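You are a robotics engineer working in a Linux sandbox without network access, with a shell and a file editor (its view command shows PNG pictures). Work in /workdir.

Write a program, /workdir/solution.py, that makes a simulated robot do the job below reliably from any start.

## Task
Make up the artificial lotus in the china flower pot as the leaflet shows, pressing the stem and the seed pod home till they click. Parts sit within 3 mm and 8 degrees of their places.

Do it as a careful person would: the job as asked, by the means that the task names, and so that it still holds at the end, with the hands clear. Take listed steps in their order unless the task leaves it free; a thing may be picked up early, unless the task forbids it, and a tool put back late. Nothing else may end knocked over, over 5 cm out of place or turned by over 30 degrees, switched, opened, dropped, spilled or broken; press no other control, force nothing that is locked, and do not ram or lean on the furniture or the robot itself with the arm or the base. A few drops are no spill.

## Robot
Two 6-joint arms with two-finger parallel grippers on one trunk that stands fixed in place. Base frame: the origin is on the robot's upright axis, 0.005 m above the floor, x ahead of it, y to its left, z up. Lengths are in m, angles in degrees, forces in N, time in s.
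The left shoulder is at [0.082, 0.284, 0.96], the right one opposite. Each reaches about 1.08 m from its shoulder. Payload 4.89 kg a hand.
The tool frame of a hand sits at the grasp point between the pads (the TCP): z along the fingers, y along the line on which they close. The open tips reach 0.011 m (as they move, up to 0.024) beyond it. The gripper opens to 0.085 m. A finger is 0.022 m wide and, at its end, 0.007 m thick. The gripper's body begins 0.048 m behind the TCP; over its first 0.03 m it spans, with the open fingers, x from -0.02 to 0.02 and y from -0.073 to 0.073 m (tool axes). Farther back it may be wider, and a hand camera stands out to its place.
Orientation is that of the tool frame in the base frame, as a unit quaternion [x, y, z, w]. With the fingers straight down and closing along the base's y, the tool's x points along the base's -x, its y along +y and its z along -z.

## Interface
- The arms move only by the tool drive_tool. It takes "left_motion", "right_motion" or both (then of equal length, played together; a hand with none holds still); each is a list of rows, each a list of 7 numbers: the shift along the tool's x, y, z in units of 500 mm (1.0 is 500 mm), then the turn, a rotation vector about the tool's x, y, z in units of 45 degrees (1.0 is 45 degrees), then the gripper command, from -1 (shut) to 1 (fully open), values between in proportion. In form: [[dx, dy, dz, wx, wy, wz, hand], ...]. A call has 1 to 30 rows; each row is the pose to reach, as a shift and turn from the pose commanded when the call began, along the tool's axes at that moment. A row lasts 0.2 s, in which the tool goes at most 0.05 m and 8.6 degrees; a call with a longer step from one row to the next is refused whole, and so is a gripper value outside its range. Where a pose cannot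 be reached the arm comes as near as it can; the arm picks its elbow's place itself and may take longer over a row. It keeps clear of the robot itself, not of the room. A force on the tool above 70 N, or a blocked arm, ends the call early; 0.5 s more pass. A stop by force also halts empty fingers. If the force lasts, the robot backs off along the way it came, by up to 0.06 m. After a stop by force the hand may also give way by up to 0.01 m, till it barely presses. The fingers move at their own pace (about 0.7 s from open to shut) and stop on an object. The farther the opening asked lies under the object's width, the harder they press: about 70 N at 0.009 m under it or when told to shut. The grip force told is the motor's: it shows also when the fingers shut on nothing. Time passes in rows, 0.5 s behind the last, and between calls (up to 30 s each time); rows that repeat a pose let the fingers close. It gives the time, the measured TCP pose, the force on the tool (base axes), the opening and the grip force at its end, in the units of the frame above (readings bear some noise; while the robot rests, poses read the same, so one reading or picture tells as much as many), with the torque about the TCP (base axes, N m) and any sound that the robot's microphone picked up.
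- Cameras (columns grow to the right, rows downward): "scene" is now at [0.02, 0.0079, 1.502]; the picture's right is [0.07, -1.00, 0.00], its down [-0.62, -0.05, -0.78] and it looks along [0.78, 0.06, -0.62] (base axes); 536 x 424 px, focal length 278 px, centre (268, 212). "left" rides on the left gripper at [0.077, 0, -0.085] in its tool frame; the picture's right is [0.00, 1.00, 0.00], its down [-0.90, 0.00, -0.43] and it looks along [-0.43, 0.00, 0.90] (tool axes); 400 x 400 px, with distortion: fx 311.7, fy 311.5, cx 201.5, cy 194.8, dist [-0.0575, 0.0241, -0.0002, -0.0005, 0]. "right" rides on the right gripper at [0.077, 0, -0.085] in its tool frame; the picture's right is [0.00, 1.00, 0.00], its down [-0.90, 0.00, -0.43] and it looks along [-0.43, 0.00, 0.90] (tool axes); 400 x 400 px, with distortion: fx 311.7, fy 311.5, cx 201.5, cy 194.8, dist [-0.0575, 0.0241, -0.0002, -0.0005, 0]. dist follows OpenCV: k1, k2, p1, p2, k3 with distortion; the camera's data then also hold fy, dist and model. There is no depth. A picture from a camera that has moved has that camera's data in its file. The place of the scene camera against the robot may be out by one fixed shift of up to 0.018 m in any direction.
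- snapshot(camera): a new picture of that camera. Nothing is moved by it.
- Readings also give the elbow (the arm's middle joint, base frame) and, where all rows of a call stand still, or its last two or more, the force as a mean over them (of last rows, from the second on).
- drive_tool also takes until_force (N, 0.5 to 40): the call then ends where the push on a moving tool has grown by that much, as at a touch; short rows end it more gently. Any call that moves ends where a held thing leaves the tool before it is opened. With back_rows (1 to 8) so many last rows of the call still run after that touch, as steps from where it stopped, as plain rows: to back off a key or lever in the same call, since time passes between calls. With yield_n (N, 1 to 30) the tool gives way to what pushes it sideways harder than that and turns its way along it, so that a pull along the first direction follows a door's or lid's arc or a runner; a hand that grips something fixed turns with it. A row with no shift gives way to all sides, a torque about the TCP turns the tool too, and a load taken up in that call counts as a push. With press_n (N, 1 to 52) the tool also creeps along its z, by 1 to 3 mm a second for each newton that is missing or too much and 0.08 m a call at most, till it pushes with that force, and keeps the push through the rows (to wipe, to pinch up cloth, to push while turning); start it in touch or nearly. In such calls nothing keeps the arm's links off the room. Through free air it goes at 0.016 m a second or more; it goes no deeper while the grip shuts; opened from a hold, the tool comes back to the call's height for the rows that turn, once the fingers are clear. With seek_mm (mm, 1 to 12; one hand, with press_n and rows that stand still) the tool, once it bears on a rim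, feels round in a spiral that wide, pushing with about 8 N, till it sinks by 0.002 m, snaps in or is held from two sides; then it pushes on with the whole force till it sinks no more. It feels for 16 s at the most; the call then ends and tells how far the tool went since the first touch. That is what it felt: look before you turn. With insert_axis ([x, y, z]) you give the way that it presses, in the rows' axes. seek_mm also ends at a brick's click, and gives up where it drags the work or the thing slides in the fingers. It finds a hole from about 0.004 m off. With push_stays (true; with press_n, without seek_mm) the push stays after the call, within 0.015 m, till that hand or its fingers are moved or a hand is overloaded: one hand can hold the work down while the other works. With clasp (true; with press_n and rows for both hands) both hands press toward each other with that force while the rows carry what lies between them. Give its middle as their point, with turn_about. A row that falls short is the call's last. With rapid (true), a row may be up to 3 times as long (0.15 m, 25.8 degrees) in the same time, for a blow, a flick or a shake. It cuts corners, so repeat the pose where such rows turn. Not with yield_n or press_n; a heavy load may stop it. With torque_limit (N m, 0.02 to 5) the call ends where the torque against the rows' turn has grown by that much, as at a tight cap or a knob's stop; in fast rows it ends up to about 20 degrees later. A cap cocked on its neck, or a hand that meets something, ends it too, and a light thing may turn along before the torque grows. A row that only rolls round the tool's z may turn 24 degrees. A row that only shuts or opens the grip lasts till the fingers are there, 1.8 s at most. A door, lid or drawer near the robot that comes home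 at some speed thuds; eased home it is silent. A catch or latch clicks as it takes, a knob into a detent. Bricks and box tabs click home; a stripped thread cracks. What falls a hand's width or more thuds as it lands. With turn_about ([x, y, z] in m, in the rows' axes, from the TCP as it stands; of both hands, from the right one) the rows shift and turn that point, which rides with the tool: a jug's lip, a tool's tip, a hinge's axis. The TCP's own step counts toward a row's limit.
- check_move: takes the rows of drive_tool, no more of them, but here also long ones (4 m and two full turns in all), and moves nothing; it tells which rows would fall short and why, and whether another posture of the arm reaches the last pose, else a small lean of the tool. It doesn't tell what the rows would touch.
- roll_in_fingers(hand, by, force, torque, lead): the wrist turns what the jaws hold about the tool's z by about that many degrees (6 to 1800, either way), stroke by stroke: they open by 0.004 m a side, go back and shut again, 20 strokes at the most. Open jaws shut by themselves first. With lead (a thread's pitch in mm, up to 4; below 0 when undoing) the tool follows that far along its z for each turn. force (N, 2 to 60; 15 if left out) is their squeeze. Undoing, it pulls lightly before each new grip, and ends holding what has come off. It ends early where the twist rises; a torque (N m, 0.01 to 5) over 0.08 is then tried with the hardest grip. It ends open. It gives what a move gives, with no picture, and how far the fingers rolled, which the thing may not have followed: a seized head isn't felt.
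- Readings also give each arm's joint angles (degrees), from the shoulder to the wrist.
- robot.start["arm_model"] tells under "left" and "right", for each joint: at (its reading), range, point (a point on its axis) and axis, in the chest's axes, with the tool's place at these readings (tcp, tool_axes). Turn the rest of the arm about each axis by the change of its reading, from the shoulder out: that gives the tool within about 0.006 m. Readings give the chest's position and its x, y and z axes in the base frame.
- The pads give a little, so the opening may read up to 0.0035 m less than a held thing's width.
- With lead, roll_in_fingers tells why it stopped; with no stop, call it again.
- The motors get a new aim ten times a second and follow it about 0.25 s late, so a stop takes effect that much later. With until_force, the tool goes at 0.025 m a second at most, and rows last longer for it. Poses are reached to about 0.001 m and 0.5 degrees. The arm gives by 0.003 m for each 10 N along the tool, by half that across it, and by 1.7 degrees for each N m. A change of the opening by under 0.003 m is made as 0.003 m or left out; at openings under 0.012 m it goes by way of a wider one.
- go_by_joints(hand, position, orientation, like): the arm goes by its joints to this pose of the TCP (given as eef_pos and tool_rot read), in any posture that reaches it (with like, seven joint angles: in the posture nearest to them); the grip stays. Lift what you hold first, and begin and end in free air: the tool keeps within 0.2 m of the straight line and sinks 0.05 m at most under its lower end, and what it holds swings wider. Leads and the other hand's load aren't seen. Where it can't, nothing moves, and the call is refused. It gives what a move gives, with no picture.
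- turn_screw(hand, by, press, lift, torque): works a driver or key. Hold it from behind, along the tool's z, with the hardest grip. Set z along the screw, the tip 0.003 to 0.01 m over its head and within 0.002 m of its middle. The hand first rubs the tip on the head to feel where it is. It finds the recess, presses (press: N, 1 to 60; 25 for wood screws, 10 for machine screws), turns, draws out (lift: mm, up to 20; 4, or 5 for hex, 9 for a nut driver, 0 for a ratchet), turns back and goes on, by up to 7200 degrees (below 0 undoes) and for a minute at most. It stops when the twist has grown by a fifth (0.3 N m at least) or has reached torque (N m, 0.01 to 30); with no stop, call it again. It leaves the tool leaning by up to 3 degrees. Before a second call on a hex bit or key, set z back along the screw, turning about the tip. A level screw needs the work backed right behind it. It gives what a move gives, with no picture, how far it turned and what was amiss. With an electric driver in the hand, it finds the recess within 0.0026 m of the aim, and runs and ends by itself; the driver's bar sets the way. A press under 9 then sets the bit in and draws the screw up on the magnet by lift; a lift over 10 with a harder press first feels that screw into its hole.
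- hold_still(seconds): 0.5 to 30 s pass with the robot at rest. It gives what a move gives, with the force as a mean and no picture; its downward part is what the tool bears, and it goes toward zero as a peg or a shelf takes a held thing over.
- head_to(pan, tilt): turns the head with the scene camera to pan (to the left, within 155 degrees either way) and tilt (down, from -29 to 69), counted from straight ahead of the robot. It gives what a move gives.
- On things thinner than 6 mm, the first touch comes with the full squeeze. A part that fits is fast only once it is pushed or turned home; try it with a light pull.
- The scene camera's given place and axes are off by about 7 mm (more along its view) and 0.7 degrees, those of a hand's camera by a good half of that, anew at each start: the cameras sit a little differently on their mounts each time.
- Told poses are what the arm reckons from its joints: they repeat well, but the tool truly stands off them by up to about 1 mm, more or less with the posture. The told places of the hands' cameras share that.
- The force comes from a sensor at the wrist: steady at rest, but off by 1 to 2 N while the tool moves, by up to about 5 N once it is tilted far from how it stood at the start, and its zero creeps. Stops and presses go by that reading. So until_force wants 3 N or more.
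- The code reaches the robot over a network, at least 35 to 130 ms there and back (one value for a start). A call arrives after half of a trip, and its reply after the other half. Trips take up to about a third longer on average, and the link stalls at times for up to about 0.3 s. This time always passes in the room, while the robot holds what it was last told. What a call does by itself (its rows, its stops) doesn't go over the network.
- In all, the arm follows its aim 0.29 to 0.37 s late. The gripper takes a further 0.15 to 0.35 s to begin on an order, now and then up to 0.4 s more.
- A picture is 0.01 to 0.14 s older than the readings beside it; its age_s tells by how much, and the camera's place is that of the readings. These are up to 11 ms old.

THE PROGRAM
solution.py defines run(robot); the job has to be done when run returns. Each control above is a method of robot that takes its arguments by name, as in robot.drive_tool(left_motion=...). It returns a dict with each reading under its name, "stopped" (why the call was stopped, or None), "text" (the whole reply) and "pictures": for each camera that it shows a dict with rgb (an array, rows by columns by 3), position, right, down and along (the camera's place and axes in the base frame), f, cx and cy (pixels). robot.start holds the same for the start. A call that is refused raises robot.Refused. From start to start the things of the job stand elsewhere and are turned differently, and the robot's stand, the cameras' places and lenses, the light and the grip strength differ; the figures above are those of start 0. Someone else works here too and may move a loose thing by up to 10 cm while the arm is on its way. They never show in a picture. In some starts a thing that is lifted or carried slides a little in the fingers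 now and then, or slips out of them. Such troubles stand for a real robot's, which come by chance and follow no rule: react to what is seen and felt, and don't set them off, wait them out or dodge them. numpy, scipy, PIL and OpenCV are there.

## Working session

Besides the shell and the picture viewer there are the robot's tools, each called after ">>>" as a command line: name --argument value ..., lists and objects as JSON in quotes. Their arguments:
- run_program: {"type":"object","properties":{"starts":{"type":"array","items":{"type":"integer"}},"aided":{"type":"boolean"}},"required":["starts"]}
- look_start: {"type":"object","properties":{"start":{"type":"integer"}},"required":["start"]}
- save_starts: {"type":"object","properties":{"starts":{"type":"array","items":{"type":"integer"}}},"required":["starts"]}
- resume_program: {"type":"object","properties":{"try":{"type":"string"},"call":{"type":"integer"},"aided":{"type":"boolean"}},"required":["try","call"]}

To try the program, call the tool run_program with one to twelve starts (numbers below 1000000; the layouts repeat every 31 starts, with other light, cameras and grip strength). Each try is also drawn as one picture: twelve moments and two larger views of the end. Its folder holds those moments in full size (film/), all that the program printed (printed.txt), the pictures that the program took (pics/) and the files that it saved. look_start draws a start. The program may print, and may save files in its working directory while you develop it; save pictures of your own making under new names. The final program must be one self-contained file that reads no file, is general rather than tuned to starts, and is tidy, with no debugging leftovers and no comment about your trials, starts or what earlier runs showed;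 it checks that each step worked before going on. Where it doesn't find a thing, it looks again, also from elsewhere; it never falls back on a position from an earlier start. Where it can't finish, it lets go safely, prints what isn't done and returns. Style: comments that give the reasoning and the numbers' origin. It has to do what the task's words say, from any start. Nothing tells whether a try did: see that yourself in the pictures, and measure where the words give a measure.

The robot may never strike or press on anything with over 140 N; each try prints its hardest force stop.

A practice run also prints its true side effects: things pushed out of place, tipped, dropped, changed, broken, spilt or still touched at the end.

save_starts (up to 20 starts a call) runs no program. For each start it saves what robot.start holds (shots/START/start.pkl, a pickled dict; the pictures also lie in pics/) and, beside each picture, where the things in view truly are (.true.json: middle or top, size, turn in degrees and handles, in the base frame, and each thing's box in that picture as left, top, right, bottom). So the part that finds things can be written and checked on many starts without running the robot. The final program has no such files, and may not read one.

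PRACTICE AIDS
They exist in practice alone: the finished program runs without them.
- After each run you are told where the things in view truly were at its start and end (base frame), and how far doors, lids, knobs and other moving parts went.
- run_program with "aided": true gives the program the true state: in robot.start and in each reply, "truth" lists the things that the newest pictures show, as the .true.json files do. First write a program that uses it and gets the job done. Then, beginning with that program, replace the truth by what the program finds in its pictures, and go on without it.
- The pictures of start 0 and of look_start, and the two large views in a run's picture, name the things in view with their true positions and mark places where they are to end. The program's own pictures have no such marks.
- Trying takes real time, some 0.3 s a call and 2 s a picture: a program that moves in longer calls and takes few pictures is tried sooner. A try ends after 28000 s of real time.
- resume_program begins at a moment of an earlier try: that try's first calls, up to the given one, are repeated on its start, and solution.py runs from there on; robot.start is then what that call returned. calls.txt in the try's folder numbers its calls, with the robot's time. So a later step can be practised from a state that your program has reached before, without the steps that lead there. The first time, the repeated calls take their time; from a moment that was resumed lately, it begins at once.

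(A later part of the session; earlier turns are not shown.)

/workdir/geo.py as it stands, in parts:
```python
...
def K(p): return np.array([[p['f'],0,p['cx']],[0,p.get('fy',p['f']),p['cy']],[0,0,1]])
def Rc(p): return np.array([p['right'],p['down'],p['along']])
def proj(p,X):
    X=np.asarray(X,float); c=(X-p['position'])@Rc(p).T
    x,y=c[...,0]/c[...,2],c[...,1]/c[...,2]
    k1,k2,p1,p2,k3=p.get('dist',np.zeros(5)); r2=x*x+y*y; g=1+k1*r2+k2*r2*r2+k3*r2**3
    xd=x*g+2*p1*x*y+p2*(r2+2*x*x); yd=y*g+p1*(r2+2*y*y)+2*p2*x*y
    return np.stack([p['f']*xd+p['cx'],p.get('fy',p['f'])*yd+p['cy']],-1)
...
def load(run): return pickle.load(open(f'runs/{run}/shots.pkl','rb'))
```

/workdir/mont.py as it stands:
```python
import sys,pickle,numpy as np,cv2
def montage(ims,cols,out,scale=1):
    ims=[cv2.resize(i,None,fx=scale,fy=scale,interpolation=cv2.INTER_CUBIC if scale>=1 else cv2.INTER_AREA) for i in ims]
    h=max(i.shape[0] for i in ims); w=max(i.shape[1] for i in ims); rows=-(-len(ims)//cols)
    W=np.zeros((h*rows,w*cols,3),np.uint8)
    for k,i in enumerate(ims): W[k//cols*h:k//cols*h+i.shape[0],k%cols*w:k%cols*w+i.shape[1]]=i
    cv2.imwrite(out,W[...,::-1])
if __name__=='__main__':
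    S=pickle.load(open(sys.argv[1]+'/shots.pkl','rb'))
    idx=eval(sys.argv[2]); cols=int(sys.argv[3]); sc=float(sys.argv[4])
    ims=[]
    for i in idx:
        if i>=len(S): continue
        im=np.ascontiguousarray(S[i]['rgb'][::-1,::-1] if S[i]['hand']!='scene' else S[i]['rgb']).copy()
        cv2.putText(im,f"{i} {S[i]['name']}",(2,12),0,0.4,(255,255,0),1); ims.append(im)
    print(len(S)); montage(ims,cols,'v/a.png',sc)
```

```bash
cd /workdir; cat > kin.py <<'E'
import numpy as np
def over(yaw,tilt):
    a,t=np.radians([yaw,tilt]); h=np.array([np.cos(a),np.sin(a),0]); up=np.array([0,0,1.])
    z=np.sin(t)*h-np.cos(t)*up; x=np.cos(t)*h+np.sin(t)*up
    return np.array([x,np.cross(z,x),z]).T
def ik(hand,p,R):
    s=1 if hand=='right' else -1
    B=np.array([0.06,-0.42*s,0.96]); z=R[:,2]; W=p-0.242*z; d=W-B
    phi=np.arctan2(d[1],d[0])-s*np.arcsin(0.134/np.hypot(*d[:2]))
    u=np.array([np.cos(phi),np.sin(phi),0]); n=np.array([-u[1],u[0],0])
    a=np.cross(z,n); a/=np.linalg.norm(a)
    W1=W-0.1*a-0.134*s*n; L=np.linalg.norm(W1-B)
    q7=s*np.degrees(np.arctan2(np.cross(-a,R[:,0])@z,-a@R[:,0]))
    return L,q7,s*np.degrees(phi),np.degrees(np.arccos(-s*z@n))
E
cat > t3.py <<'E'
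import json,pickle
from kin import *
st=pickle.load(open('shots/0/start.pkl','rb'))
for h in ('left','right'): print(ik(h,np.array(st[h+'_eef_pos']),np.diag([-1.,1,-1])), ik(h,np.array([0.8,0,0.8]),over(50 if h=='right' else -50,38)))
for s in range(31):
    T={}
    for c in ('scene','left','right'):
        for t in json.load(open(f'shots/{s}/pics/000_{c}.true.json'))['things']: T[t['name']]=t
    z0=T['china flower pot']['foot_top_z'][0]; o=[]
    for n in ('china flower pot','lotus stem','leaf collar','lotus calyx','large petal ring','middle petal ring','small petal ring','lotus seed pod'):
        zs=(0.1,0.27) if n[0]=='c' else ((0.1,0.22) if 'stem' in n else (0.0,0.1))
        w=n.split()[1][:3] if n.startswith(('lotus')) else n[:3]
        for h in ('left','right'):
            ok=[]; sg=1 if h=='right' else -1
            for y in range(-60,180,2):
                R=over(sg*y,38); good=True
                for z in zs:
                    L,q7,_,_=ik(h,np.array([*T[n]['centre'][:2],z0+z])-R@[-0.011,0,0.0235],R)
                    good&=L<0.808 and 60<q7<172
                if good: ok.append(y)
            w+=f" {len(ok)*2:3d}"
        o.append(w)
    print(f"{s:2d}",' | '.join(o))
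E
python3 t3.py
```

```text
(np.float64(0.5034670495117769), np.float64(-9.131357173354266), np.float64(-9.131357173354264), np.float64(90.0)) (np.float64(0.6165231528187187), np.float64(150.72114522772435), np.float64(14.567231732764977), np.float64(110.91165670397332))
(np.float64(0.6143741354292391), np.float64(21.648490483849145), np.float64(21.648490483849145), np.float64(90.0)) (np.float64(0.6165231528187187), np.float64(150.72114522772435), np.float64(14.567231732764977), np.float64(110.91165670397332))
 0 chi  96  82 | ste  94   0 | lea  92  46 | cal  96  38 | lar  76  96 | mid  94  94 | sma  96  80 | see  94  86
 1 chi  96  66 | ste  94   0 | lea  94   0 | cal  90   0 | lar   0  86 | mid  96  94 | sma  62  62 | see  94  68
 2 chi  66  94 | ste  68  66 | lea  96  96 | cal  60  92 | lar   0  94 | mid  66  92 | sma   0  96 | see  96  96
 3 chi  78  96 | ste  78  32 | lea  96  72 | cal  72  68 | lar   0  94 | mid  80  94 | sma  24  96 | see  96  98
 4 chi  96  54 | ste  96   0 | lea  94   0 | cal  94   0 | lar   0  90 | mid  96  96 | sma  66  48 | see  94  56
 5 chi  96  82 | ste  96   0 | lea  94  48 | cal  96  36 | lar  64  96 | mid  96  96 | sma  82  78 | see  92  86
 6 chi  94  76 | ste  94   0 | lea  92  34 | cal  96  22 | lar  46  96 | mid  94  94 | sma  96  74 | see  92  80
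 7 chi  96  60 | ste  96   0 | lea  94   0 | cal  96   0 | lar   0  80 | mid  96  96 | sma  66  52 | see  94  68
 8 chi  92  14 | ste  92   0 | lea  86   0 | cal  94   0 | lar  78   0 | mid  94  74 | sma  96   0 | see  90  46
 9 chi  90  88 | ste  90   0 | lea  94  54 | cal  86  46 | lar   0  96 | mid  94  96 | sma  50  86 | see  96  92
10 chi  94  74 | ste  94   0 | lea  94   0 | cal  96   0 | lar  80  96 | mid  96  96 | sma  96  76 | see  94  70
11 chi  96  82 | ste  96   0 | lea  94  46 | cal  92  38 | lar  36  96 | mid  96  94 | sma  58  80 | see  94  86
12 chi  86  94 | ste  92  18 | lea  94  70 | cal  86  60 | lar   0  96 | mid  86  94 | sma  44  90 | see  94  96
13 chi  96  88 | ste  94   0 | lea  92  70 | cal  96  50 | lar   0  98 | mid  96  96 | sma  82  80 | see  94  98
14 chi  26  92 | ste   0  96 | lea  92  96 | cal   0  94 | lar   0  90 | mid  36  84 | sma   0  92 | see  84  92
15 chi  86  66 | ste  96   0 | lea  94  40 | cal  86   0 | lar   0  60 | mid  86  96 | sma  44  52 | see  96  78
16 chi  86  68 | ste  88   0 | lea  94  28 | cal  84   0 | lar   0  90 | mid  88  96 | sma  46  62 | see  96  74
17 chi  92  68 | ste  96   0 | lea  94  40 | cal  92   0 | lar  16  90 | mid  94  96 | sma  54  60 | see  94  76
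18 chi  80  94 | ste  86  66 | lea  94  96 | cal  78  92 | lar   0  94 | mid  80  92 | sma  32  96 | see  96  96
19 chi  92  30 | ste  94   0 | lea  88   0 | cal  94   0 | lar  98  42 | mid  94  86 | sma  96   0 | see  90  50
20 chi  96  74 | ste  96   0 | lea  94  18 | cal  96   0 | lar  18  96 | mid  96  96 | sma  72  74 | see  94  74
21 chi  96  54 | ste  96   0 | lea  94   0 | cal  96   0 | lar  56  72 | mid  96  96 | sma  80  38 | see  94  64
22 chi  96  96 | ste  96  32 | lea  96  70 | cal  96  70 | lar  48  94 | mid  96  94 | sma  68  96 | see  96  96
23 chi  94  96 | ste  90  50 | lea  94  80 | cal  88  84 | lar   0  94 | mid  96  94 | sma  60  96 | see  96  96
24 chi  96  96 | ste  90  16 | lea  96  62 | cal  88  66 | lar  58  92 | mid  98  94 | sma  62  96 | see  96  96
25 chi  94  96 | ste  86  34 | lea  94  66 | cal  86  76 | lar  48  96 | mid  98  94 | sma  60  96 | see  96  96
26 chi  96  58 | ste  96   0 | lea  92   0 | cal  96   0 | lar   0  56 | mid  96  96 | sma  78  44 | see  94  68
27 chi  98  24 | ste  98   0 | lea  94   0 | cal  94   0 | lar  42  58 | mid  96  88 | sma  62   0 | see  94  34
28 chi  94  36 | ste  94   0 | lea  88   0 | cal  94   0 | lar  96  46 | mid  96  86 | sma  96   0 | see  90  56
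29 chi  94  96 | ste  90  36 | lea  96  70 | cal  86  74 | lar   0  94 | mid  98  94 | sma  60  96 | see  96  96
30 chi  84  94 | ste  86   6 | lea  96  66 | cal  78  58 | lar   0  96 | mid  86  94 | sma  38  92 | see  96  96
```

```bash
cd /workdir; cat > m_motion.py <<'E'
import numpy as np
import cv2
from scipy.optimize import least_squares
from scipy.spatial.transform import Rotation

UP = np.array([0.0, 0.0, 1.0])
HANDS = ("left", "right")
SIDE = {"left": -1.0, "right": 1.0}
SHOULDER = np.array([0.06, -0.42, 0.96])
UPPER_ARM, FOREARM, WRIST_SIDE, WRIST_OUT, HAND_LENGTH = 0.425, 0.392, 0.134, 0.1, 0.242
CAMERA = np.array([0.077, 0.0, -0.085])
FULL_OPEN = 0.085
CORNER = np.array([-0.011, 0.0, 0.0235])


def flat(angle):
    a = np.radians(angle)
    return np.stack([np.cos(a), np.sin(a), np.zeros_like(a)], -1)


def wrap(angle, period=360.0):
    return (angle + period / 2) % period - period / 2


def tool_axes(heading, tilt):
    ahead, t = flat(heading), np.radians(tilt)[..., None]
    z, x = np.sin(t) * ahead - np.cos(t) * UP, np.cos(t) * ahead + np.sin(t) * UP
    return np.stack([x, np.cross(z, x), z], -1)


def pose(point, heading, tilt):
    return np.array([*point, heading, tilt], float)


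def raised(q, height):
    return q + np.array([0, 0, height, 0, 0])


def tcp_of(q):
    axes = tool_axes(q[..., 3], q[..., 4])
    return q[..., :3] - axes @ CORNER, axes


def dot(a, b):
    return np.sum(a * b, -1)


def arm_shape(hand, q):
    s = SIDE[hand]
    base = SHOULDER * [1, s, 1]
    tcp, axes = tcp_of(q)
    z = axes[..., 2]
    wrist = tcp - HAND_LENGTH * z
    d = wrist - base
    plane = np.degrees(np.arctan2(d[:, 1], d[:, 0]) - s * np.arcsin(np.minimum(WRIST_SIDE / np.hypot(d[:, 0], d[:, 1]), 1)))
    normal = flat(plane + 90)
    out = np.cross(z, normal)
    out /= np.linalg.norm(out, axis=1, keepdims=True)
    knuckle = wrist - WRIST_OUT * out
    cuff = knuckle - WRIST_SIDE * s * normal
    stretch = np.linalg.norm(cuff - base, axis=1)
    roll = s * np.degrees(np.arctan2(dot(np.cross(-out, axes[..., 0]), z), dot(-out, axes[..., 0])))
    rough = 180 - s * (q[:, 3] - plane)
    roll = rough + wrap(roll - rough)
    line = (cuff - base) / stretch[:, None]
    along = np.minimum((UPPER_ARM ** 2 - FOREARM ** 2 + stretch ** 2) / (2 * stretch), UPPER_ARM)[:, None]
    elbow = base + along * line + np.sqrt(UPPER_ARM ** 2 - along ** 2) * np.cross(line, normal)
    balls = [(tcp + axes @ np.array(c), r) for c, r in (
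        ((0, -0.05, -0.06), 0.024), ((0, 0.05, -0.06), 0.024), ((0, 0, -0.06), 0.024), ((0, -0.025, -0.1), 0.04),
        ((0, 0.025, -0.1), 0.04), ((0, 0, -0.14), 0.044), ((0, 0, -0.19), 0.044), ((0, 0, -0.24), 0.046),
        ((0, 0, -0.27), 0.046), (CAMERA, 0.03))]
    balls += [(wrist - k * out, 0.046) for k in (0.05, 0.1, 0.13)]
    balls += [(knuckle - k * s * normal, 0.046) for k in (0.045, 0.09, 0.13, 0.16)]
    balls += [(cuff + k * (elbow - cuff), 0.046 + 0.02 * k) for k in (0.12, 0.24, 0.36, 0.48, 0.6, 0.8, 1.0)]
    return stretch, roll, np.stack([b[0] for b in balls], 1), np.array([b[1] for b in balls])


def post_gap(points, post):
    centre, radius, top = post
    side = np.linalg.norm(points[..., :2] - centre[:2], axis=-1) - radius
    above = points[..., 2] - top
    return np.where((side > 0) & (above > 0), np.hypot(side, above), np.maximum(side, above))


class Room:
    def __init__(self, centre, facing):
        self.centre, self.facing = np.array(centre, float), facing
        self.posts = []

    def local(self, points):
        return (points - self.centre) @ np.array([flat(self.facing - 90), flat(self.facing), UP]).T

    def leaflet_gap(self, points):
        x, y, z = np.moveaxis(self.local(points), -1, 0)
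        return np.max([(0.18 - y) * 0.883 + z * 0.469, z - 0.265, abs(x) - 0.32], 0)

    def judge(self, hand, q):
        q = np.atleast_2d(q)
        stretch, roll, balls, radii = arm_shape(hand, q)
        local = self.local(balls)
        gaps = [local[..., 2], self.leaflet_gap(balls), local[..., 0] + 0.66] + [post_gap(balls, p) for p in self.posts]
        return stretch, roll, (np.min(gaps, 0) - radii).min(1)

    def ease(self, hand, q):
        stretch, roll, gap = self.judge(hand, q)
        return np.min([(0.811 - stretch) / 0.03, (stretch - 0.25) / 0.03, (172 - abs(roll)) / 15, (gap - 0.005) / 0.025], 0)


def between(way, step=0.045, turn=8.0):
    poses = []
    for a, b in zip(way, way[1:]):
        shift = np.linalg.norm(b[:3] - a[:3])
        swing = np.hypot(*(b[3:] - a[3:]))
        n = max(1, int(np.ceil(max(shift / step, swing / turn))))
        poses += [a + (b - a) * k / n for k in range(1, n + 1)]
    return np.array(poses)


class Arm:
    def __init__(self, robot, hand):
        self.robot, self.hand = robot, hand
        self.read(robot.start)
        self.jaws = self.opening

    def read(self, reply):
        h = self.hand
        self.reply = reply
        self.tcp = np.array(reply[h + "_eef_pos"])
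        self.axes = Rotation.from_quat(reply[h + "_tool_rot"]).as_matrix()
        self.force = np.array(reply[h + "_contact_force"])
        self.opening = reply[h + "_opening"]
        self.squeeze = reply[h + "_gripper_force"]
        joints = reply[h + "_joint angles"]
        rough = SIDE[h] * (180 + joints[0] - joints[6])
        heading = rough + wrap(np.degrees(np.arctan2(self.axes[1, 1], self.axes[0, 1])) + 90 - rough)
        tilt = np.degrees(np.arctan2(self.axes[2, 0], -self.axes[2, 2]))
        self.at = pose(self.tcp + self.axes @ CORNER, heading, tilt)
        return reply

    def play(self, poses, **options):
        grip = float(np.clip(2 * self.jaws / FULL_OPEN - 1, -1, 1))
        poses = np.atleast_2d(poses)
        while len(poses):
            count = min(30, max(1, int(np.sum(np.cumsum(abs(poses[:, 3] - self.at[3]) > 160) == 0))))
            tcp, axes = tcp_of(poses[:count])
            shift = (tcp - self.tcp) @ self.axes / 0.5
            turn = Rotation.from_matrix(self.axes.T @ axes).as_rotvec(degrees=True) / 45
            rows = np.c_[shift, turn, np.full(count, grip)].tolist()
            self.read(self.robot.drive_tool(**{self.hand + "_motion": rows}, **options))
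            if self.reply["stopped"]:
                break
            poses = poses[count:]
        return self.reply["stopped"]

    def move(self, *way, step=0.045, rest=0, **options):
        return self.play(np.vstack([between([self.at, *way], step)] + [way[-1]] * rest), **options)

    def settle(self, q):
        for _ in range(3):
            if np.linalg.norm(self.at[:3] - q[:3]) < 0.00025:
                break
            self.move(q, rest=1)

    def set_jaws(self, opening):
        self.jaws = opening
        grip = float(np.clip(2 * self.jaws / FULL_OPEN - 1, -1, 1))
        self.read(self.robot.drive_tool(**{self.hand + "_motion": [[0, 0, 0, 0, 0, 0, grip]] * 3}))


def park_pose(room, hand, heading):
    s = SIDE[hand]
    point = SHOULDER * [1, s, 0] + 0.45 * flat(room.facing) + 0.1 * s * flat(room.facing + 90)
    return pose(point + UP * (room.centre[2] + 0.3), heading, 0)


def find_way(room, hand, start, goal, radius=0.03, hang=0.0):
    base = SHOULDER * [1, SIDE[hand], 1]
    ways = [[start, goal]]
    for back in (0.0, 0.04, 0.1, 0.2):
        for top in (max(start[2], goal[2]), room.centre[2] + 0.27 + hang, room.centre[2] + 0.33 + hang):
            vias = []
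            for q in (start, goal):
                via = q.copy()
                via[:2] += back * (base - q[:3])[:2] / np.linalg.norm((base - q[:3])[:2])
                via[2] = max(top, q[2])
                vias.append(via)
            ways += [[start, vias[0], goal], [start, vias[1], goal], [start, *vias, goal],
                     [start, vias[0], park_pose(room, hand, start[3]), park_pose(room, hand, goal[3]), vias[1], goal]]
    best, best_score = None, -np.inf
    for way in ways:
        q = np.vstack([start, between(way, 0.015, 5.0)])
        low = q[:, :3] - UP * hang
        gap = np.min([room.leaflet_gap(low) - radius] + [post_gap(low, (c, r + radius, t)) for c, r, t in room.posts], 0)
        ease = np.minimum(room.ease(hand, q), gap / 0.025)
        score = min(ease.min(), 0.6, ease[0] - 0.02, ease[-1] - 0.02) - 1e-4 * len(q)
        if score > best_score:
            best, best_score = way, score
    return best[1:], best_score
E
cat > dev.py <<'E'

import pickle
SHOTS=[]; TRUTH={}
def note_truth(r):
    t=r.get('truth')
    if t:
        if isinstance(t,dict): t=t.get('things',t)
        for x in t: TRUTH[x['name']]=x
def snap(arm,name):
    r=arm.read(arm.robot.snapshot(camera=arm.hand)); note_truth(r)
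    pic=dict(r['pictures'][arm.hand]); pic.update(name=name,hand=arm.hand,tool=(arm.tcp,arm.axes),opening=arm.opening,truth=dict(TRUTH),at=arm.at)
    SHOTS.append(pic); return pic
def go(room,arm,q,**kw):
    way,sc=find_way(room,arm.hand,arm.at,q,**kw)
    st=arm.move(*way,rest=1)
    e=np.linalg.norm(arm.at[:3]-q[:3])
    if sc<0.1 or st or e>0.002: print('go',len(way),round(sc,2),st,round(e,4))
def view_pose(target,heading,tilt,dist):
    axes=tool_axes(heading,tilt); d=axes@(CORNER-CAMERA); d/=np.linalg.norm(d)
    return pose(target-d*dist+axes@(CORNER-CAMERA),heading,tilt)
def extra(arm):
    return [l for l in arm.reply['text'].split('\n') if not l.startswith(('left_','right_','chest','head','time','left joints','right joints'))]
def run(robot):
    np.set_printoptions(precision=4,suppress=True,linewidth=150)
    note_truth(robot.start)
    try: main(robot)
    finally: pickle.dump(SHOTS,open('shots.pkl','wb'))
E
cat > ex2.py <<'E'
def main(robot):
    T=dict(TRUTH); pot=T['china flower pot']; f=pot['yaw']+90; z0=pot['foot_top_z'][0]
    O=np.array([*pot['centre'][:2],z0]); room=Room(O+0.02*flat(f),f); ex,ey=flat(f-90),flat(f)
    def P(n,h): return np.array([*T[n]['centre'][:2],z0+h])
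    room.posts=[(O,0.055,z0+0.075),(P('lotus stem',0),0.015,z0+0.175)]
    L,R=Arm(robot,'left'),Arm(robot,'right')
    print(L.at,R.at)
    go(room,L,park_pose(room,'left',L.at[3]))
    a=R
    def touch(p,tilt,op,name,h0=0.016):
        q=pose(p+UP*0.05,f+40,tilt); a.jaws=op
        go(room,a,q); a.move(pose(p+UP*h0,f+40,tilt),step=0.015,rest=2); f0=a.force
        snap(a,name)
        st=a.move(pose(p-UP*0.005,f+40,tilt),step=0.0008,until_force=3)
        a.set_jaws(op)
        print(name,tilt,op,a.opening,'z',round(a.at[2]-z0,4),a.force-f0,st,extra(a))
        a.move(q,step=0.02)
    for tilt,op in ((0,0.022),(0,0.014),(0,0.034),(20,0.022),(38,0.022),(50,0.022)):
        touch(O+0.26*ex-0.08*ey,tilt,op,'board',0.005)
    for n,off in (('large petal ring',0),('middle petal ring',-0.0026),('small petal ring',0)):
        for tilt,e in ((0,0.011),(20,0.004),(38,0.002)):
            touch(P(n,0)+off*ex-e*flat(f+40),tilt,0.022,n)
    # leaflet step 4 and 5
    for u,v,d in ((0.21,0.18,0.15),(0.16,0.04,0.16),(0.16,0.115,0.17)):
        t=O+u*ex+(0.215+v*0.53)*ey+v*UP
        axes=tool_axes(f+180,-28.); al=axes@np.array([-0.429,0,0.903]); a.jaws=0.085
        go(room,a,pose(t-al*d+axes@(CORNER-CAMERA),f+180,-28)); snap(a,'leaflet')
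E
cat m_motion.py dev.py ex2.py > solution.py
```

```text
(no output)
```

>>> run_program --starts '[18]' --aided true

```text
start 18: the program crashed; ended at 8 s after 4 calls; force stops 0; side effects: none; picture: runs/006_start18/film.png
truly, at the start (base frame, m): china flower pot middle [0.739, -0.138, 0.791], turned -99.0 degrees; leaf collar middle [0.728, 0.137, 0.764], turned -91.0 degrees; lotus calyx middle [0.86, -0.05, 0.76], turned -99.0 degrees; large petal ring middle [0.746, -0.499, 0.765], turned 38.0 degrees; middle petal ring middle [0.661, -0.28, 0.77], turned -99.0 degrees; small petal ring middle [0.83, -0.264, 0.771], turned -99.0 degrees; lotus stem middle [0.864, 0.064, 0.842], turned -99.0 degrees; lotus seed pod middle [0.701, 0.0, 0.768], turned -99.0 degrees; dark grey work board middle [0.759, -0.141, 0.764], turned -99.0 degrees
truly, at the end (base frame, m): china flower pot middle [0.739, -0.138, 0.791], turned -99.0 degrees; leaf collar middle [0.728, 0.137, 0.764], turned -91.0 degrees; lotus calyx middle [0.86, -0.05, 0.76], turned -99.0 degrees; middle petal ring middle [0.661, -0.28, 0.77], turned -99.0 degrees; small petal ring middle [0.83, -0.264, 0.771], turned -99.0 degrees; lotus stem middle [0.864, 0.064, 0.842], turned -99.0 degrees; lotus seed pod middle [0.701, 0.0, 0.768], turned -99.0 degrees; dark grey work board middle [0.759, -0.141, 0.764], turned -99.0 degrees; lotus leaflet middle [1.029, -0.236, 0.878], turned -101.0 degrees; teal pyjama shorts middle [0.857, -0.027, 0.645], its own corners (two of the hem, then the upper outer ends) [[0.682, 0.329, 0.649], [0.564, -0.295, 0.649], [1.057, -0.267, 0.649], [1.13, 0.119, 0.654]], the middle of its top edge [1.094, -0.072, 0.645], 100% lying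 open; pressing board middle [0.859, -0.028, 0.639], turned -101.0 degrees; folded grey shorts middle [0.817, -0.586, 0.423], turned -13.0 degrees
[   0.669     0.2209    1.0451 -180.        0.    ] [  0.5221  -0.3092   1.0275 180.       0.    ]
Traceback (most recent call last):
  File "solution.py", line 224, in run
    try: main(robot)
         ~~~~^^^^^^^
  File "solution.py", line 244, in main
    touch(O+0.26*ex-0.08*ey,tilt,op,'board',0.005)
    ~~~~~^^^^^^^^^^^^^^^^^^^^^^^^^^^^^^^^^^^^^^^^^
  File "solution.py", line 238, in touch
    snap(a,name)
    ~~~~^^^^^^^^
  File "solution.py", line 208, in snap
    r=arm.read(arm.robot.snapshot(camera=arm.hand)); note_truth(r)
  File "solution.py", line 128, in read
    self.tcp = np.array(reply[h + "_eef_pos"])
                        ~~~~~^^^^^^^^^^^^^^^^
KeyError: 'right_eef_pos'
```

```bash
cd /workdir; sed -i 's/r=arm.read(arm.robot.snapshot(camera=arm.hand))/r=arm.robot.snapshot(camera=arm.hand)/' dev.py; cat m_motion.py dev.py ex2.py > solution.py
```

```text
(no output)
```

>>> run_program --starts '[18]' --aided true

```text
start 18: the program ran to its end; ended at 140 s after 97 calls; force stops 0; side effects: none; picture: runs/007_start18/film.png
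truly, at the start (base frame, m): china flower pot middle [0.739, -0.138, 0.791], turned -99.0 degrees; leaf collar middle [0.728, 0.137, 0.764], turned -91.0 degrees; lotus calyx middle [0.86, -0.05, 0.76], turned -99.0 degrees; large petal ring middle [0.746, -0.499, 0.765], turned 38.0 degrees; middle petal ring middle [0.661, -0.28, 0.77], turned -99.0 degrees; small petal ring middle [0.83, -0.264, 0.771], turned -99.0 degrees; lotus stem middle [0.864, 0.064, 0.842], turned -99.0 degrees; lotus seed pod middle [0.701, 0.0, 0.768], turned -99.0 degrees; dark grey work board middle [0.759, -0.141, 0.764], turned -99.0 degrees
truly, at the end (base frame, m): china flower pot middle [0.739, -0.138, 0.791], turned -99.0 degrees; leaf collar middle [0.728, 0.137, 0.764], turned -91.0 degrees; lotus calyx middle [0.86, -0.05, 0.76], turned -99.0 degrees; large petal ring middle [0.746, -0.499, 0.765], turned 38.0 degrees; middle petal ring middle [0.661, -0.28, 0.77], turned -99.0 degrees; small petal ring middle [0.83, -0.264, 0.771], turned -99.0 degrees; lotus stem middle [0.864, 0.064, 0.842], turned -99.0 degrees; lotus seed pod middle [0.701, 0.0, 0.768], turned -99.0 degrees; lotus leaflet middle [1.029, -0.236, 0.878], turned -101.0 degrees; dark grey work board middle [0.759, -0.141, 0.764], turned -99.0 degrees; teal pyjama shorts middle [0.857, -0.027, 0.645], its own corners (two of the hem, then the upper outer ends) [[0.682, 0.329, 0.649], [0.564, -0.295, 0.649], [1.057, -0.267, 0.649], [1.13, 0.119, 0.654]], the middle of its top edge [1.094, -0.072, 0.645], 100% lying open; pressing board middle [0.859, -0.028, 0.639], turned -101.0 degrees
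221 z 0.0004 [-0.2  0.2  0.5] stopped in row 9 (right hand): the force on the tool changed by as much as was asked; the commanded pose now lies on the row's line, as far along as the tool got []
board 50 0.022 0.0221 z 0.0005 [ 0.1  0.  -0.4] stopped in row 8 (right hand): the force on the tool changed by as much as was asked; the commanded pose now lies on the row's line, as far along as the tool got []
large petal ring 0 0.022 0.0221 z 0.0076 [-0.4 -0.1  0. ] stopped in row 14 (right hand): the force on the tool changed by as much as was asked; the commanded pose now lies on the row's line, as far along as the tool got []
large petal ring 20 0.022 0.0221 z 0.0068 [-0.3  0.2  0.1] stopped in row 16 (right hand): the force on the tool changed by as much as was asked; the commanded pose now lies on the row's line, as far along as the tool got []
large petal ring 38 0.022 0.0221 z 0.0065 [-0.2 -0.3  0.2] stopped in row 14 (right hand): the force on the tool changed by as much as was asked; the commanded pose now lies on the row's line, as far along as the tool got []
middle petal ring 0 0.022 0.0221 z 0.0102 [ 0.4 -0.1  0.4] stopped in row 11 (right hand): the force on the tool changed by as much as was asked; the commanded pose now lies on the row's line, as far along as the tool got []
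middle petal ring 20 0.022 0.0221 z 0.0085 [ 0.4 -0.4  0.3] stopped in row 13 (right hand): the force on the tool changed by as much as was asked; the commanded pose now lies on the row's line, as far along as the tool got []
middle petal ring 38 0.022 0.0221 z 0.0083 [ 0.   0.2 -0.2] stopped in row 13 (right hand): the force on the tool changed by as much as was asked; the commanded pose now lies on the row's line, as far along as the tool got []
small petal ring 0 0.022 0.0221 z 0.0145 [ 0.1 -0.1 -0.4] stopped in row 6 (right hand): the force on the tool changed by as much as was asked; the commanded pose now lies on the row's line, as far along as the tool got []
small petal ring 20 0.022 0.0216 z 0.0108 [ 0.5 -0.8  0.6] stopped in row 11 (right hand): the force on the tool changed by as much as was asked; the commanded pose now lies on the row's line, as far along as the tool got []
small petal ring 38 0.022 0.0221 z 0.0103 [-0.3 -0.2  0.6] stopped in row 11 (right hand): the force on the tool changed by as much as was asked; the commanded pose now lies on the row's line, as far along as the tool got []
go 1 -1.38 None 0.001
go 1 -1.41 None 0.0011
go 1 -0.96 None 0.0004
```

```bash
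cd /workdir; head -8 runs/007_start18/printed.txt | cut -c1-80; cat > t2.py <<'E'
from geo import *
S=load('007_start18')
ims=[S[i]['rgb'] for i in (6,8,11,12,13,14)]
montage(ims,6,'v/a.png',0.8)
montage([S[i]['rgb'][::-1,::-1][60:330,60:340] for i in (15,16,17)],3,'v/b.png',2.2)
E
python3 t2.py
```

```text
[   0.669     0.2209    1.0451 -180.        0.    ] [  0.5221  -0.3092   1.0275 
board 0 0.022 0.0221 z 0.001 [0.1 0.3 0. ] stopped in row 9 (right hand): the fo
board 0 0.014 0.0141 z 0.001 [-0.1  0.2  0.6] stopped in row 8 (right hand): the
board 0 0.034 0.034 z -0.0002 [ 0.6 -0.3  0.4] stopped in row 9 (right hand): th
board 20 0.022 0.0221 z 0.0007 [0.2 0.  0.4] stopped in row 8 (right hand): the 
board 38 0.022 0.0221 z 0.0004 [-0.2  0.2  0.5] stopped in row 9 (right hand): t
board 50 0.022 0.0221 z 0.0005 [ 0.1  0.  -0.4] stopped in row 8 (right hand): t
large petal ring 0 0.022 0.0221 z 0.0076 [-0.4 -0.1  0. ] stopped in row 14 (rig
```

View /workdir/v/a.png

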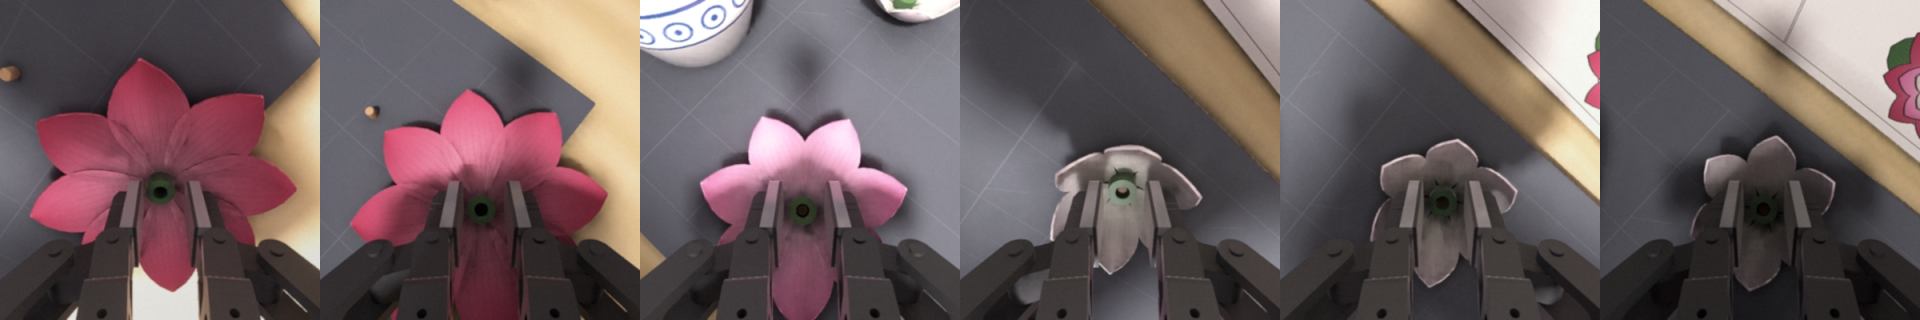

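View /workdir/v/b.png

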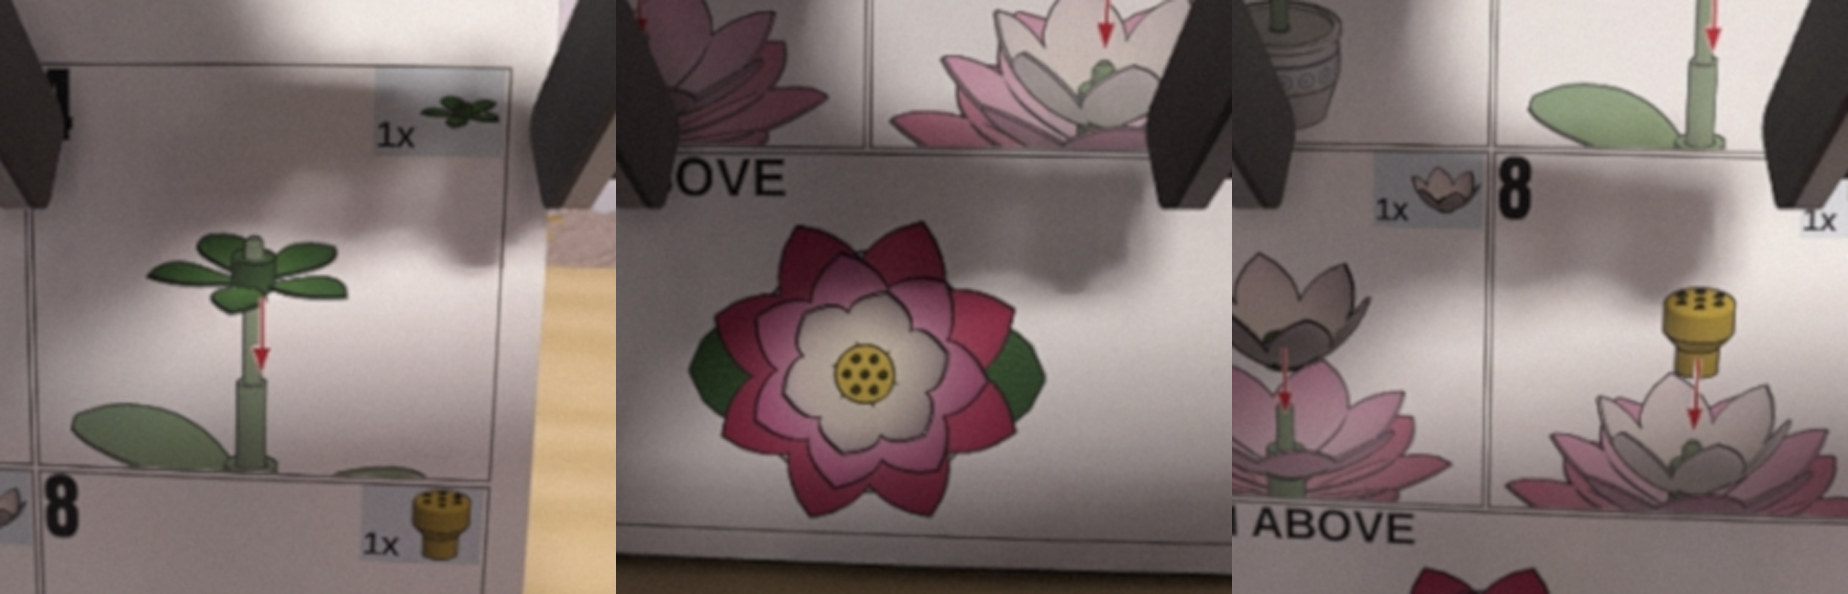

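```bash
cd /workdir; cat > t2.py <<'E'
from geo import *
S=load('007_start18'); p=S[16]
def n(pts):
    uv=np.array([(399-(60+(x-616+.5)/2.2-.5),399-(60+(y+.5)/2.2-.5)) for x,y in pts])
    return cv2.undistortPoints(uv.reshape(-1,1,2),K(p),p['dist']).reshape(-1,2)
tips=n([(1014,310),(922,221),(798,225),(715,311),(721,436),(810,517),(933,516),(1016,433)])
ang=np.radians(22.5+45*np.arange(8))
H,_=cv2.findHomography(tips,np.c_[np.cos(ang),np.sin(ang)])
def A(pts):
    q=cv2.perspectiveTransform(n(pts).reshape(-1,1,2),H).reshape(-1,2); return np.round(np.degrees(np.arctan2(q[:,1],q[:,0])),1),np.round(np.hypot(*q.T),2)
print('leaf',A([(1046,377),(688,371)])); print('mid',A([(988,376),(945,281),(841,252),(759,319),(757,423),(838,487),(942,468)]))
# polar unwrap
Hi=np.linalg.inv(H); a=np.radians(np.arange(0,360,0.2)); r=np.linspace(1.2,0,330)
q=np.stack([r[:,None]*np.cos(a),r[:,None]*np.sin(a),np.ones((330,1800))],-1)@Hi.T
q/=q[...,2:]; m=proj(p,p['position']+q@Rc(p)).astype(np.float32)
im=cv2.remap(p['rgb'],m[...,0],m[...,1],cv2.INTER_CUBIC); im=np.clip(im*1.6,0,255).astype(np.uint8)
for k in range(6): cv2.line(im,(int((15+60*k)*5),160),(int((15+60*k)*5),200),(0,255,255),1)
for k in range(7): cv2.line(im,(int((360/7*k)*5),90),(int((360/7*k)*5),120),(0,255,0),1)
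for k in range(8): cv2.line(im,(int((22.5+45*k)*5),40),(int((22.5+45*k)*5),70),(255,255,0),1)
montage([im],1,'v/a.png')
E
python3 t2.py
cat > ex3.py <<'E'
def main(robot):
    T=dict(TRUTH); pot=T['china flower pot']; f=pot['yaw']+90; z0=pot['foot_top_z'][0]
    O=np.array([*pot['centre'][:2],z0]); room=Room(O+0.02*flat(f),f); ex,ey=flat(f-90),flat(f)
    def P(n,h): return np.array([*TRUTH[n]['centre'][:2],z0+h])
    room.posts=[(O,0.055,z0+0.075),(P('lotus stem',0),0.015,z0+0.175)]
    arms={h:Arm(robot,h) for h in HANDS}
    for h,a in arms.items(): go(room,a,park_pose(room,h,f+SIDE[h]*70))
    def best(h,t,dist,pref_h,pref_t):
        C=np.array([view_pose(t,f+SIDE[h]*y,ti,dist) for y in np.arange(-20,200,5.) for ti in np.arange(0,66,5.)])
        e=room.ease(h,C); sc=np.minimum(e,0.3)*1000-abs(SIDE[h]*(C[:,3]-f)-pref_h)*0.3-abs(C[:,4]-pref_t)
        return C[sc.argmax()],e[sc.argmax()]
    for h,a in arms.items():
        s=SIDE[h]
        for u in (0.27,0.05):
            q,e=best(h,O+s*u*ex-0.08*ey,0.38,50,38); go(room,a,q); snap(a,'over')
        for d,ph,pt,back in ((0.2,40,38,0.03),(0.17,20,60,0.03),(0.17,30,10,0.03),(0.17,100,15,0.03),(0.17,90,55,0.03),(0.3,50,45,0.1)):
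            q,e=best(h,O+UP*0.07,d,ph,pt)
            q,e=best(h,O+UP*0.07-back*tool_axes(q[3],q[4])[:,0],d,SIDE[h]*(q[3]-f),q[4])
            if e>0: go(room,a,q); snap(a,'cal')
        for n,z in (('leaf collar',0.016),('lotus stem',0.17),('lotus calyx',0.012),('lotus seed pod',0.028),('middle petal ring',0.012),('small petal ring',0.012),('large petal ring',0.012)):
            if ('ring' in n)!=(h=='right'): continue
            for d,pt in ((0.18,38),(0.18,10)):
                q,e=best(h,P(n,z),d,40,pt)
                if e>0: go(room,a,q); snap(a,n)
        go(room,a,park_pose(room,h,a.at[3]))
E
cat m_motion.py dev.py ex3.py > solution.py
```

```text
leaf (array([ -1.9, 179. ]), array([1.12, 1.11]))
mid (array([  -2.1,   48. ,   99.4,  152.3, -155.7, -105.6,  -53.2]), array([0.76, 0.76, 0.76, 0.73, 0.76, 0.75, 0.76]))
```

View /workdir/v/a.png

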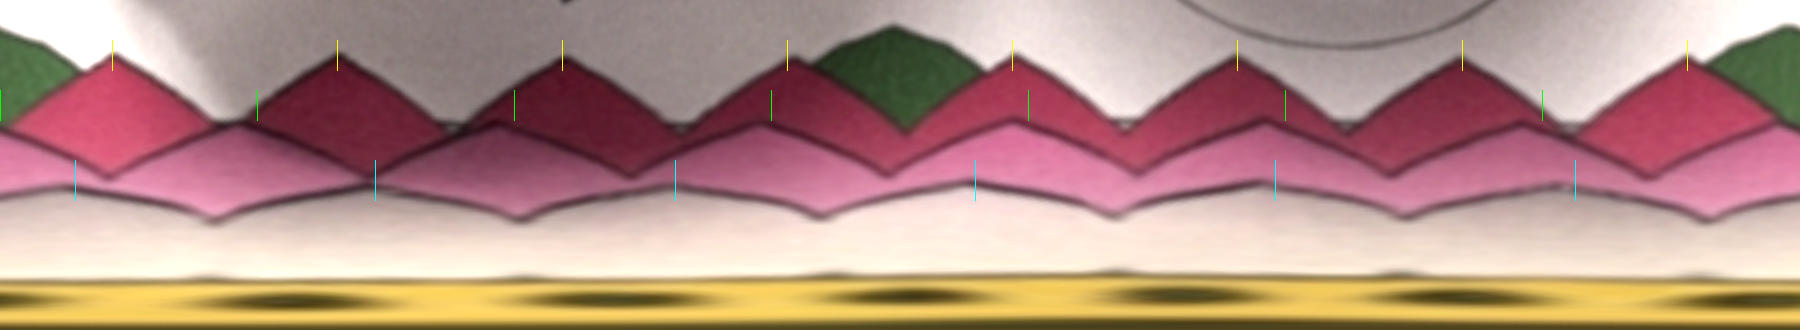

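>>> run_program --starts '[18,0,1,14,19,24]' --aided true

```text
start 18: the program ran to its end; ended at 74 s after 64 calls; force stops 0; side effects: none; picture: runs/008_start18/film.png
truly, at the start (base frame, m): china flower pot middle [0.739, -0.138, 0.791], turned -99.0 degrees; leaf collar middle [0.728, 0.137, 0.764], turned -91.0 degrees; lotus calyx middle [0.86, -0.05, 0.76], turned -99.0 degrees; large petal ring middle [0.746, -0.499, 0.765], turned 38.0 degrees; middle petal ring middle [0.661, -0.28, 0.77], turned -99.0 degrees; small petal ring middle [0.83, -0.264, 0.771], turned -99.0 degrees; lotus stem middle [0.864, 0.064, 0.842], turned -99.0 degrees; lotus seed pod middle [0.701, 0.0, 0.768], turned -99.0 degrees; dark grey work board middle [0.759, -0.141, 0.764], turned -99.0 degrees
truly, at the end (base frame, m): china flower pot middle [0.739, -0.138, 0.791], turned -99.0 degrees; leaf collar middle [0.728, 0.137, 0.764], turned -91.0 degrees; lotus calyx middle [0.86, -0.05, 0.76], turned -99.0 degrees; large petal ring middle [0.746, -0.499, 0.765], turned 38.0 degrees; middle petal ring middle [0.661, -0.28, 0.77], turned -99.0 degrees; small petal ring middle [0.83, -0.264, 0.771], turned -99.0 degrees; lotus stem middle [0.864, 0.064, 0.842], turned -99.0 degrees; lotus seed pod middle [0.701, 0.0, 0.768], turned -99.0 degrees
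go 1 -0.13 None 0.0005
go 1 -0.11 None 0.0004
go 1 -0.04 None 0.0006
go 1 -0.04 None 0.0008
go 1 -0.13 None 0.0006
go 1 -0.11 None 0.0004
go 1 -0.04 None 0.0009
go 1 -0.03 None 0.0014

start 0: the program ran to its end; ended at 76 s after 64 calls; force stops 0; side effects: none; picture: runs/008_start0/film.png
truly, at the start (base frame, m): china flower pot middle [0.729, 0.148, 0.777], turned -81.0 degrees; leaf collar middle [0.634, 0.407, 0.749], turned -73.0 degrees; lotus calyx middle [0.817, 0.269, 0.745], turned -81.0 degrees; large petal ring middle [0.832, -0.099, 0.75], turned -81.0 degrees; middle petal ring middle [0.698, -0.011, 0.755], turned -81.0 degrees; small petal ring middle [0.854, 0.056, 0.756], turned -81.0 degrees; lotus stem middle [0.785, 0.379, 0.828], turned -81.0 degrees; lotus seed pod middle [0.65, 0.268, 0.753], turned -81.0 degrees; dark grey work board middle [0.749, 0.151, 0.75], turned -81.0 degrees
truly, at the end (base frame, m): china flower pot middle [0.729, 0.148, 0.777], turned -81.0 degrees; leaf collar middle [0.634, 0.407, 0.749], turned -73.0 degrees; lotus calyx middle [0.817, 0.269, 0.745], turned -81.0 degrees; large petal ring middle [0.832, -0.099, 0.75], turned -81.0 degrees; middle petal ring middle [0.698, -0.011, 0.755], turned -81.0 degrees; small petal ring middle [0.854, 0.056, 0.756], turned -81.0 degrees; lotus stem middle [0.785, 0.379, 0.828], turned -81.0 degrees; lotus seed pod middle [0.639, 0.198, 0.753], turned -81.0 degrees
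go 1 -0.13 None 0.0008
go 1 -0.11 None 0.0006
go 1 -0.04 None 0.0011
go 1 -0.01 None 0.0006
go 1 -0.08 None 0.0008
go 1 -0.08 None 0.0004
go 1 -0.13 None 0.0002
go 1 -0.13 None 0.0004
go 1 -0.04 None 0.0007
go 1 -0.03 None 0.0008

start 1: the program ran to its end; ended at 76 s after 64 calls; force stops 0; side effects: none; picture: runs/008_start1/film.png
truly, at the start (base frame, m): china flower pot middle [0.824, 0.105, 0.776], turned -89.0 degrees; leaf collar middle [0.763, 0.373, 0.748], turned -81.0 degrees; lotus calyx middle [0.927, 0.213, 0.744], turned -89.0 degrees; large petal ring middle [0.946, -0.231, 0.75], turned -25.0 degrees; middle petal ring middle [0.772, -0.049, 0.755], turned -89.0 degrees; small petal ring middle [0.936, -0.003, 0.756], turned -89.0 degrees; lotus stem middle [0.909, 0.326, 0.827], turned -89.0 degrees; lotus seed pod middle [0.761, 0.233, 0.752], turned -89.0 degrees
truly, at the end (base frame, m): china flower pot middle [0.824, 0.105, 0.776], turned -89.0 degrees; leaf collar middle [0.763, 0.373, 0.748], turned -81.0 degrees; lotus calyx middle [0.927, 0.213, 0.744], turned -89.0 degrees; large petal ring middle [0.946, -0.231, 0.75], turned -25.0 degrees; middle petal ring middle [0.772, -0.049, 0.755], turned -89.0 degrees; small petal ring middle [0.936, -0.003, 0.756], turned -89.0 degrees; lotus stem middle [0.909, 0.326, 0.827], turned -89.0 degrees; lotus seed pod middle [0.761, 0.233, 0.752], turned -89.0 degrees
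go 1 -0.13 None 0.0003
go 1 -0.13 None 0.0003
go 1 -0.04 None 0.0001
go 1 -0.04 None 0.0009
go 1 0.6 None 0.0021
go 1 -0.13 None 0.0004
go 1 -0.11 None 0.0006
go 1 -0.04 None 0.0008
go 1 -0.04 None 0.0005

start 14: the program ran to its end; ended at 79 s after 64 calls; force stops 0; side effects: none; picture: runs/008_start14/film.png
truly, at the start (base frame, m): china flower pot middle [0.583, -0.441, 0.791], turned -127.0 degrees; leaf collar middle [0.703, -0.194, 0.763], turned -119.0 degrees; lotus calyx middle [0.731, -0.421, 0.759], turned -127.0 degrees; large petal ring middle [0.477, -0.687, 0.765], turned -127.0 degrees; middle petal ring middle [0.446, -0.529, 0.769], turned -127.0 degrees; small petal ring middle [0.603, -0.596, 0.771], turned -127.0 degrees; lotus stem middle [0.788, -0.321, 0.842], turned -127.0 degrees; lotus seed pod middle [0.614, -0.302, 0.767], turned -127.0 degrees; dark grey work board middle [0.599, -0.454, 0.764], turned -127.0 degrees; lotus leaflet middle [0.796, -0.68, 0.877], turned -128.0 degrees
truly, at the end (base frame, m): china flower pot middle [0.583, -0.441, 0.791], turned -127.0 degrees; leaf collar middle [0.703, -0.194, 0.763], turned -119.0 degrees; lotus calyx middle [0.731, -0.421, 0.759], turned -127.0 degrees; large petal ring middle [0.477, -0.687, 0.765], turned -127.0 degrees; middle petal ring middle [0.446, -0.529, 0.769], turned -127.0 degrees; small petal ring middle [0.603, -0.596, 0.771], turned -127.0 degrees; lotus stem middle [0.788, -0.321, 0.842], turned -127.0 degrees; lotus seed pod middle [0.614, -0.302, 0.767], turned -127.0 degrees; dark grey work board middle [0.599, -0.454, 0.764], turned -127.0 degrees; lotus leaflet middle [0.796, -0.68, 0.877], turned -128.0 degrees
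go 1 -0.13 None 0.0008
go 1 -0.1 None 0.0004
go 1 -0.04 None 0.0003
go 1 -0.04 None 0.0008
go 1 0.55 None 0.002
go 2 -0.13 None 0.0007
go 1 -0.16 None 0.0007
go 1 -0.04 None 0.0005
go 1 -0.06 None 0.0008

start 19: the program ran to its end; ended at 71 s after 64 calls; force stops 0; side effects: none; picture: runs/008_start19/film.png
truly, at the start (base frame, m): china flower pot middle [0.685, 0.366, 0.779], turned -58.0 degrees; leaf collar middle [0.495, 0.565, 0.751], turned -50.0 degrees; lotus calyx middle [0.717, 0.511, 0.747], turned -58.0 degrees; large petal ring middle [0.878, 0.18, 0.752], turned -58.0 degrees; middle petal ring middle [0.719, 0.207, 0.757], turned -58.0 degrees; small petal ring middle [0.836, 0.331, 0.758], turned -58.0 degrees; lotus stem middle [0.644, 0.6, 0.83], turned -58.0 degrees; lotus seed pod middle [0.565, 0.444, 0.755], turned -58.0 degrees
truly, at the end (base frame, m): china flower pot middle [0.685, 0.366, 0.779], turned -58.0 degrees; leaf collar middle [0.495, 0.565, 0.751], turned -50.0 degrees; lotus calyx middle [0.717, 0.511, 0.747], turned -58.0 degrees; large petal ring middle [0.878, 0.18, 0.752], turned -58.0 degrees; middle petal ring middle [0.719, 0.207, 0.757], turned -58.0 degrees; small petal ring middle [0.836, 0.331, 0.758], turned -58.0 degrees; lotus stem middle [0.644, 0.6, 0.83], turned -58.0 degrees; lotus seed pod middle [0.565, 0.444, 0.755], turned -58.0 degrees; dark grey work board middle [0.702, 0.376, 0.752], turned -58.0 degrees
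go 1 -0.13 None 0.001
go 1 -0.09 None 0.0005
go 1 -0.04 None 0.0007
go 1 -0.01 None 0.0006
go 1 -0.13 None 0.0006
go 1 -0.11 None 0.0005
go 1 -0.04 None 0.0002
go 1 -0.03 None 0.001

start 24: the program ran to its end; ended at 77 s after 64 calls; force stops 0; side effects: none; picture: runs/008_start24/film.png
truly, at the start (base frame, m): china flower pot middle [0.767, -0.014, 0.783], turned -99.0 degrees; leaf collar middle [0.756, 0.262, 0.755], turned -91.0 degrees; lotus calyx middle [0.888, 0.075, 0.751], turned -99.0 degrees; large petal ring middle [0.696, -0.325, 0.756], turned -97.0 degrees; middle petal ring middle [0.688, -0.155, 0.761], turned -99.0 degrees; small petal ring middle [0.858, -0.14, 0.762], turned -99.0 degrees; lotus stem middle [0.891, 0.189, 0.834], turned -99.0 degrees; lotus seed pod middle [0.729, 0.124, 0.759], turned -99.0 degrees; dark grey work board middle [0.787, -0.017, 0.756], turned -99.0 degrees
truly, at the end (base frame, m): china flower pot middle [0.767, -0.014, 0.783], turned -99.0 degrees; leaf collar middle [0.756, 0.262, 0.755], turned -91.0 degrees; lotus calyx middle [0.888, 0.075, 0.751], turned -99.0 degrees; large petal ring middle [0.696, -0.325, 0.756], turned -97.0 degrees; middle petal ring middle [0.688, -0.155, 0.761], turned -99.0 degrees; small petal ring middle [0.858, -0.14, 0.762], turned -99.0 degrees; lotus stem middle [0.891, 0.189, 0.834], turned -99.0 degrees; lotus seed pod middle [0.729, 0.124, 0.759], turned -99.0 degrees
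go 1 -0.13 None 0.0004
go 1 -0.12 None 0.0013
go 1 -0.04 None 0.0006
go 1 -0.03 None 0.0003
go 1 -0.13 None 0.0006
go 1 -0.13 None 0.0009
go 1 -0.04 None 0.0009
go 1 -0.07 None 0.001
go 1 0.6 None 0.002
```

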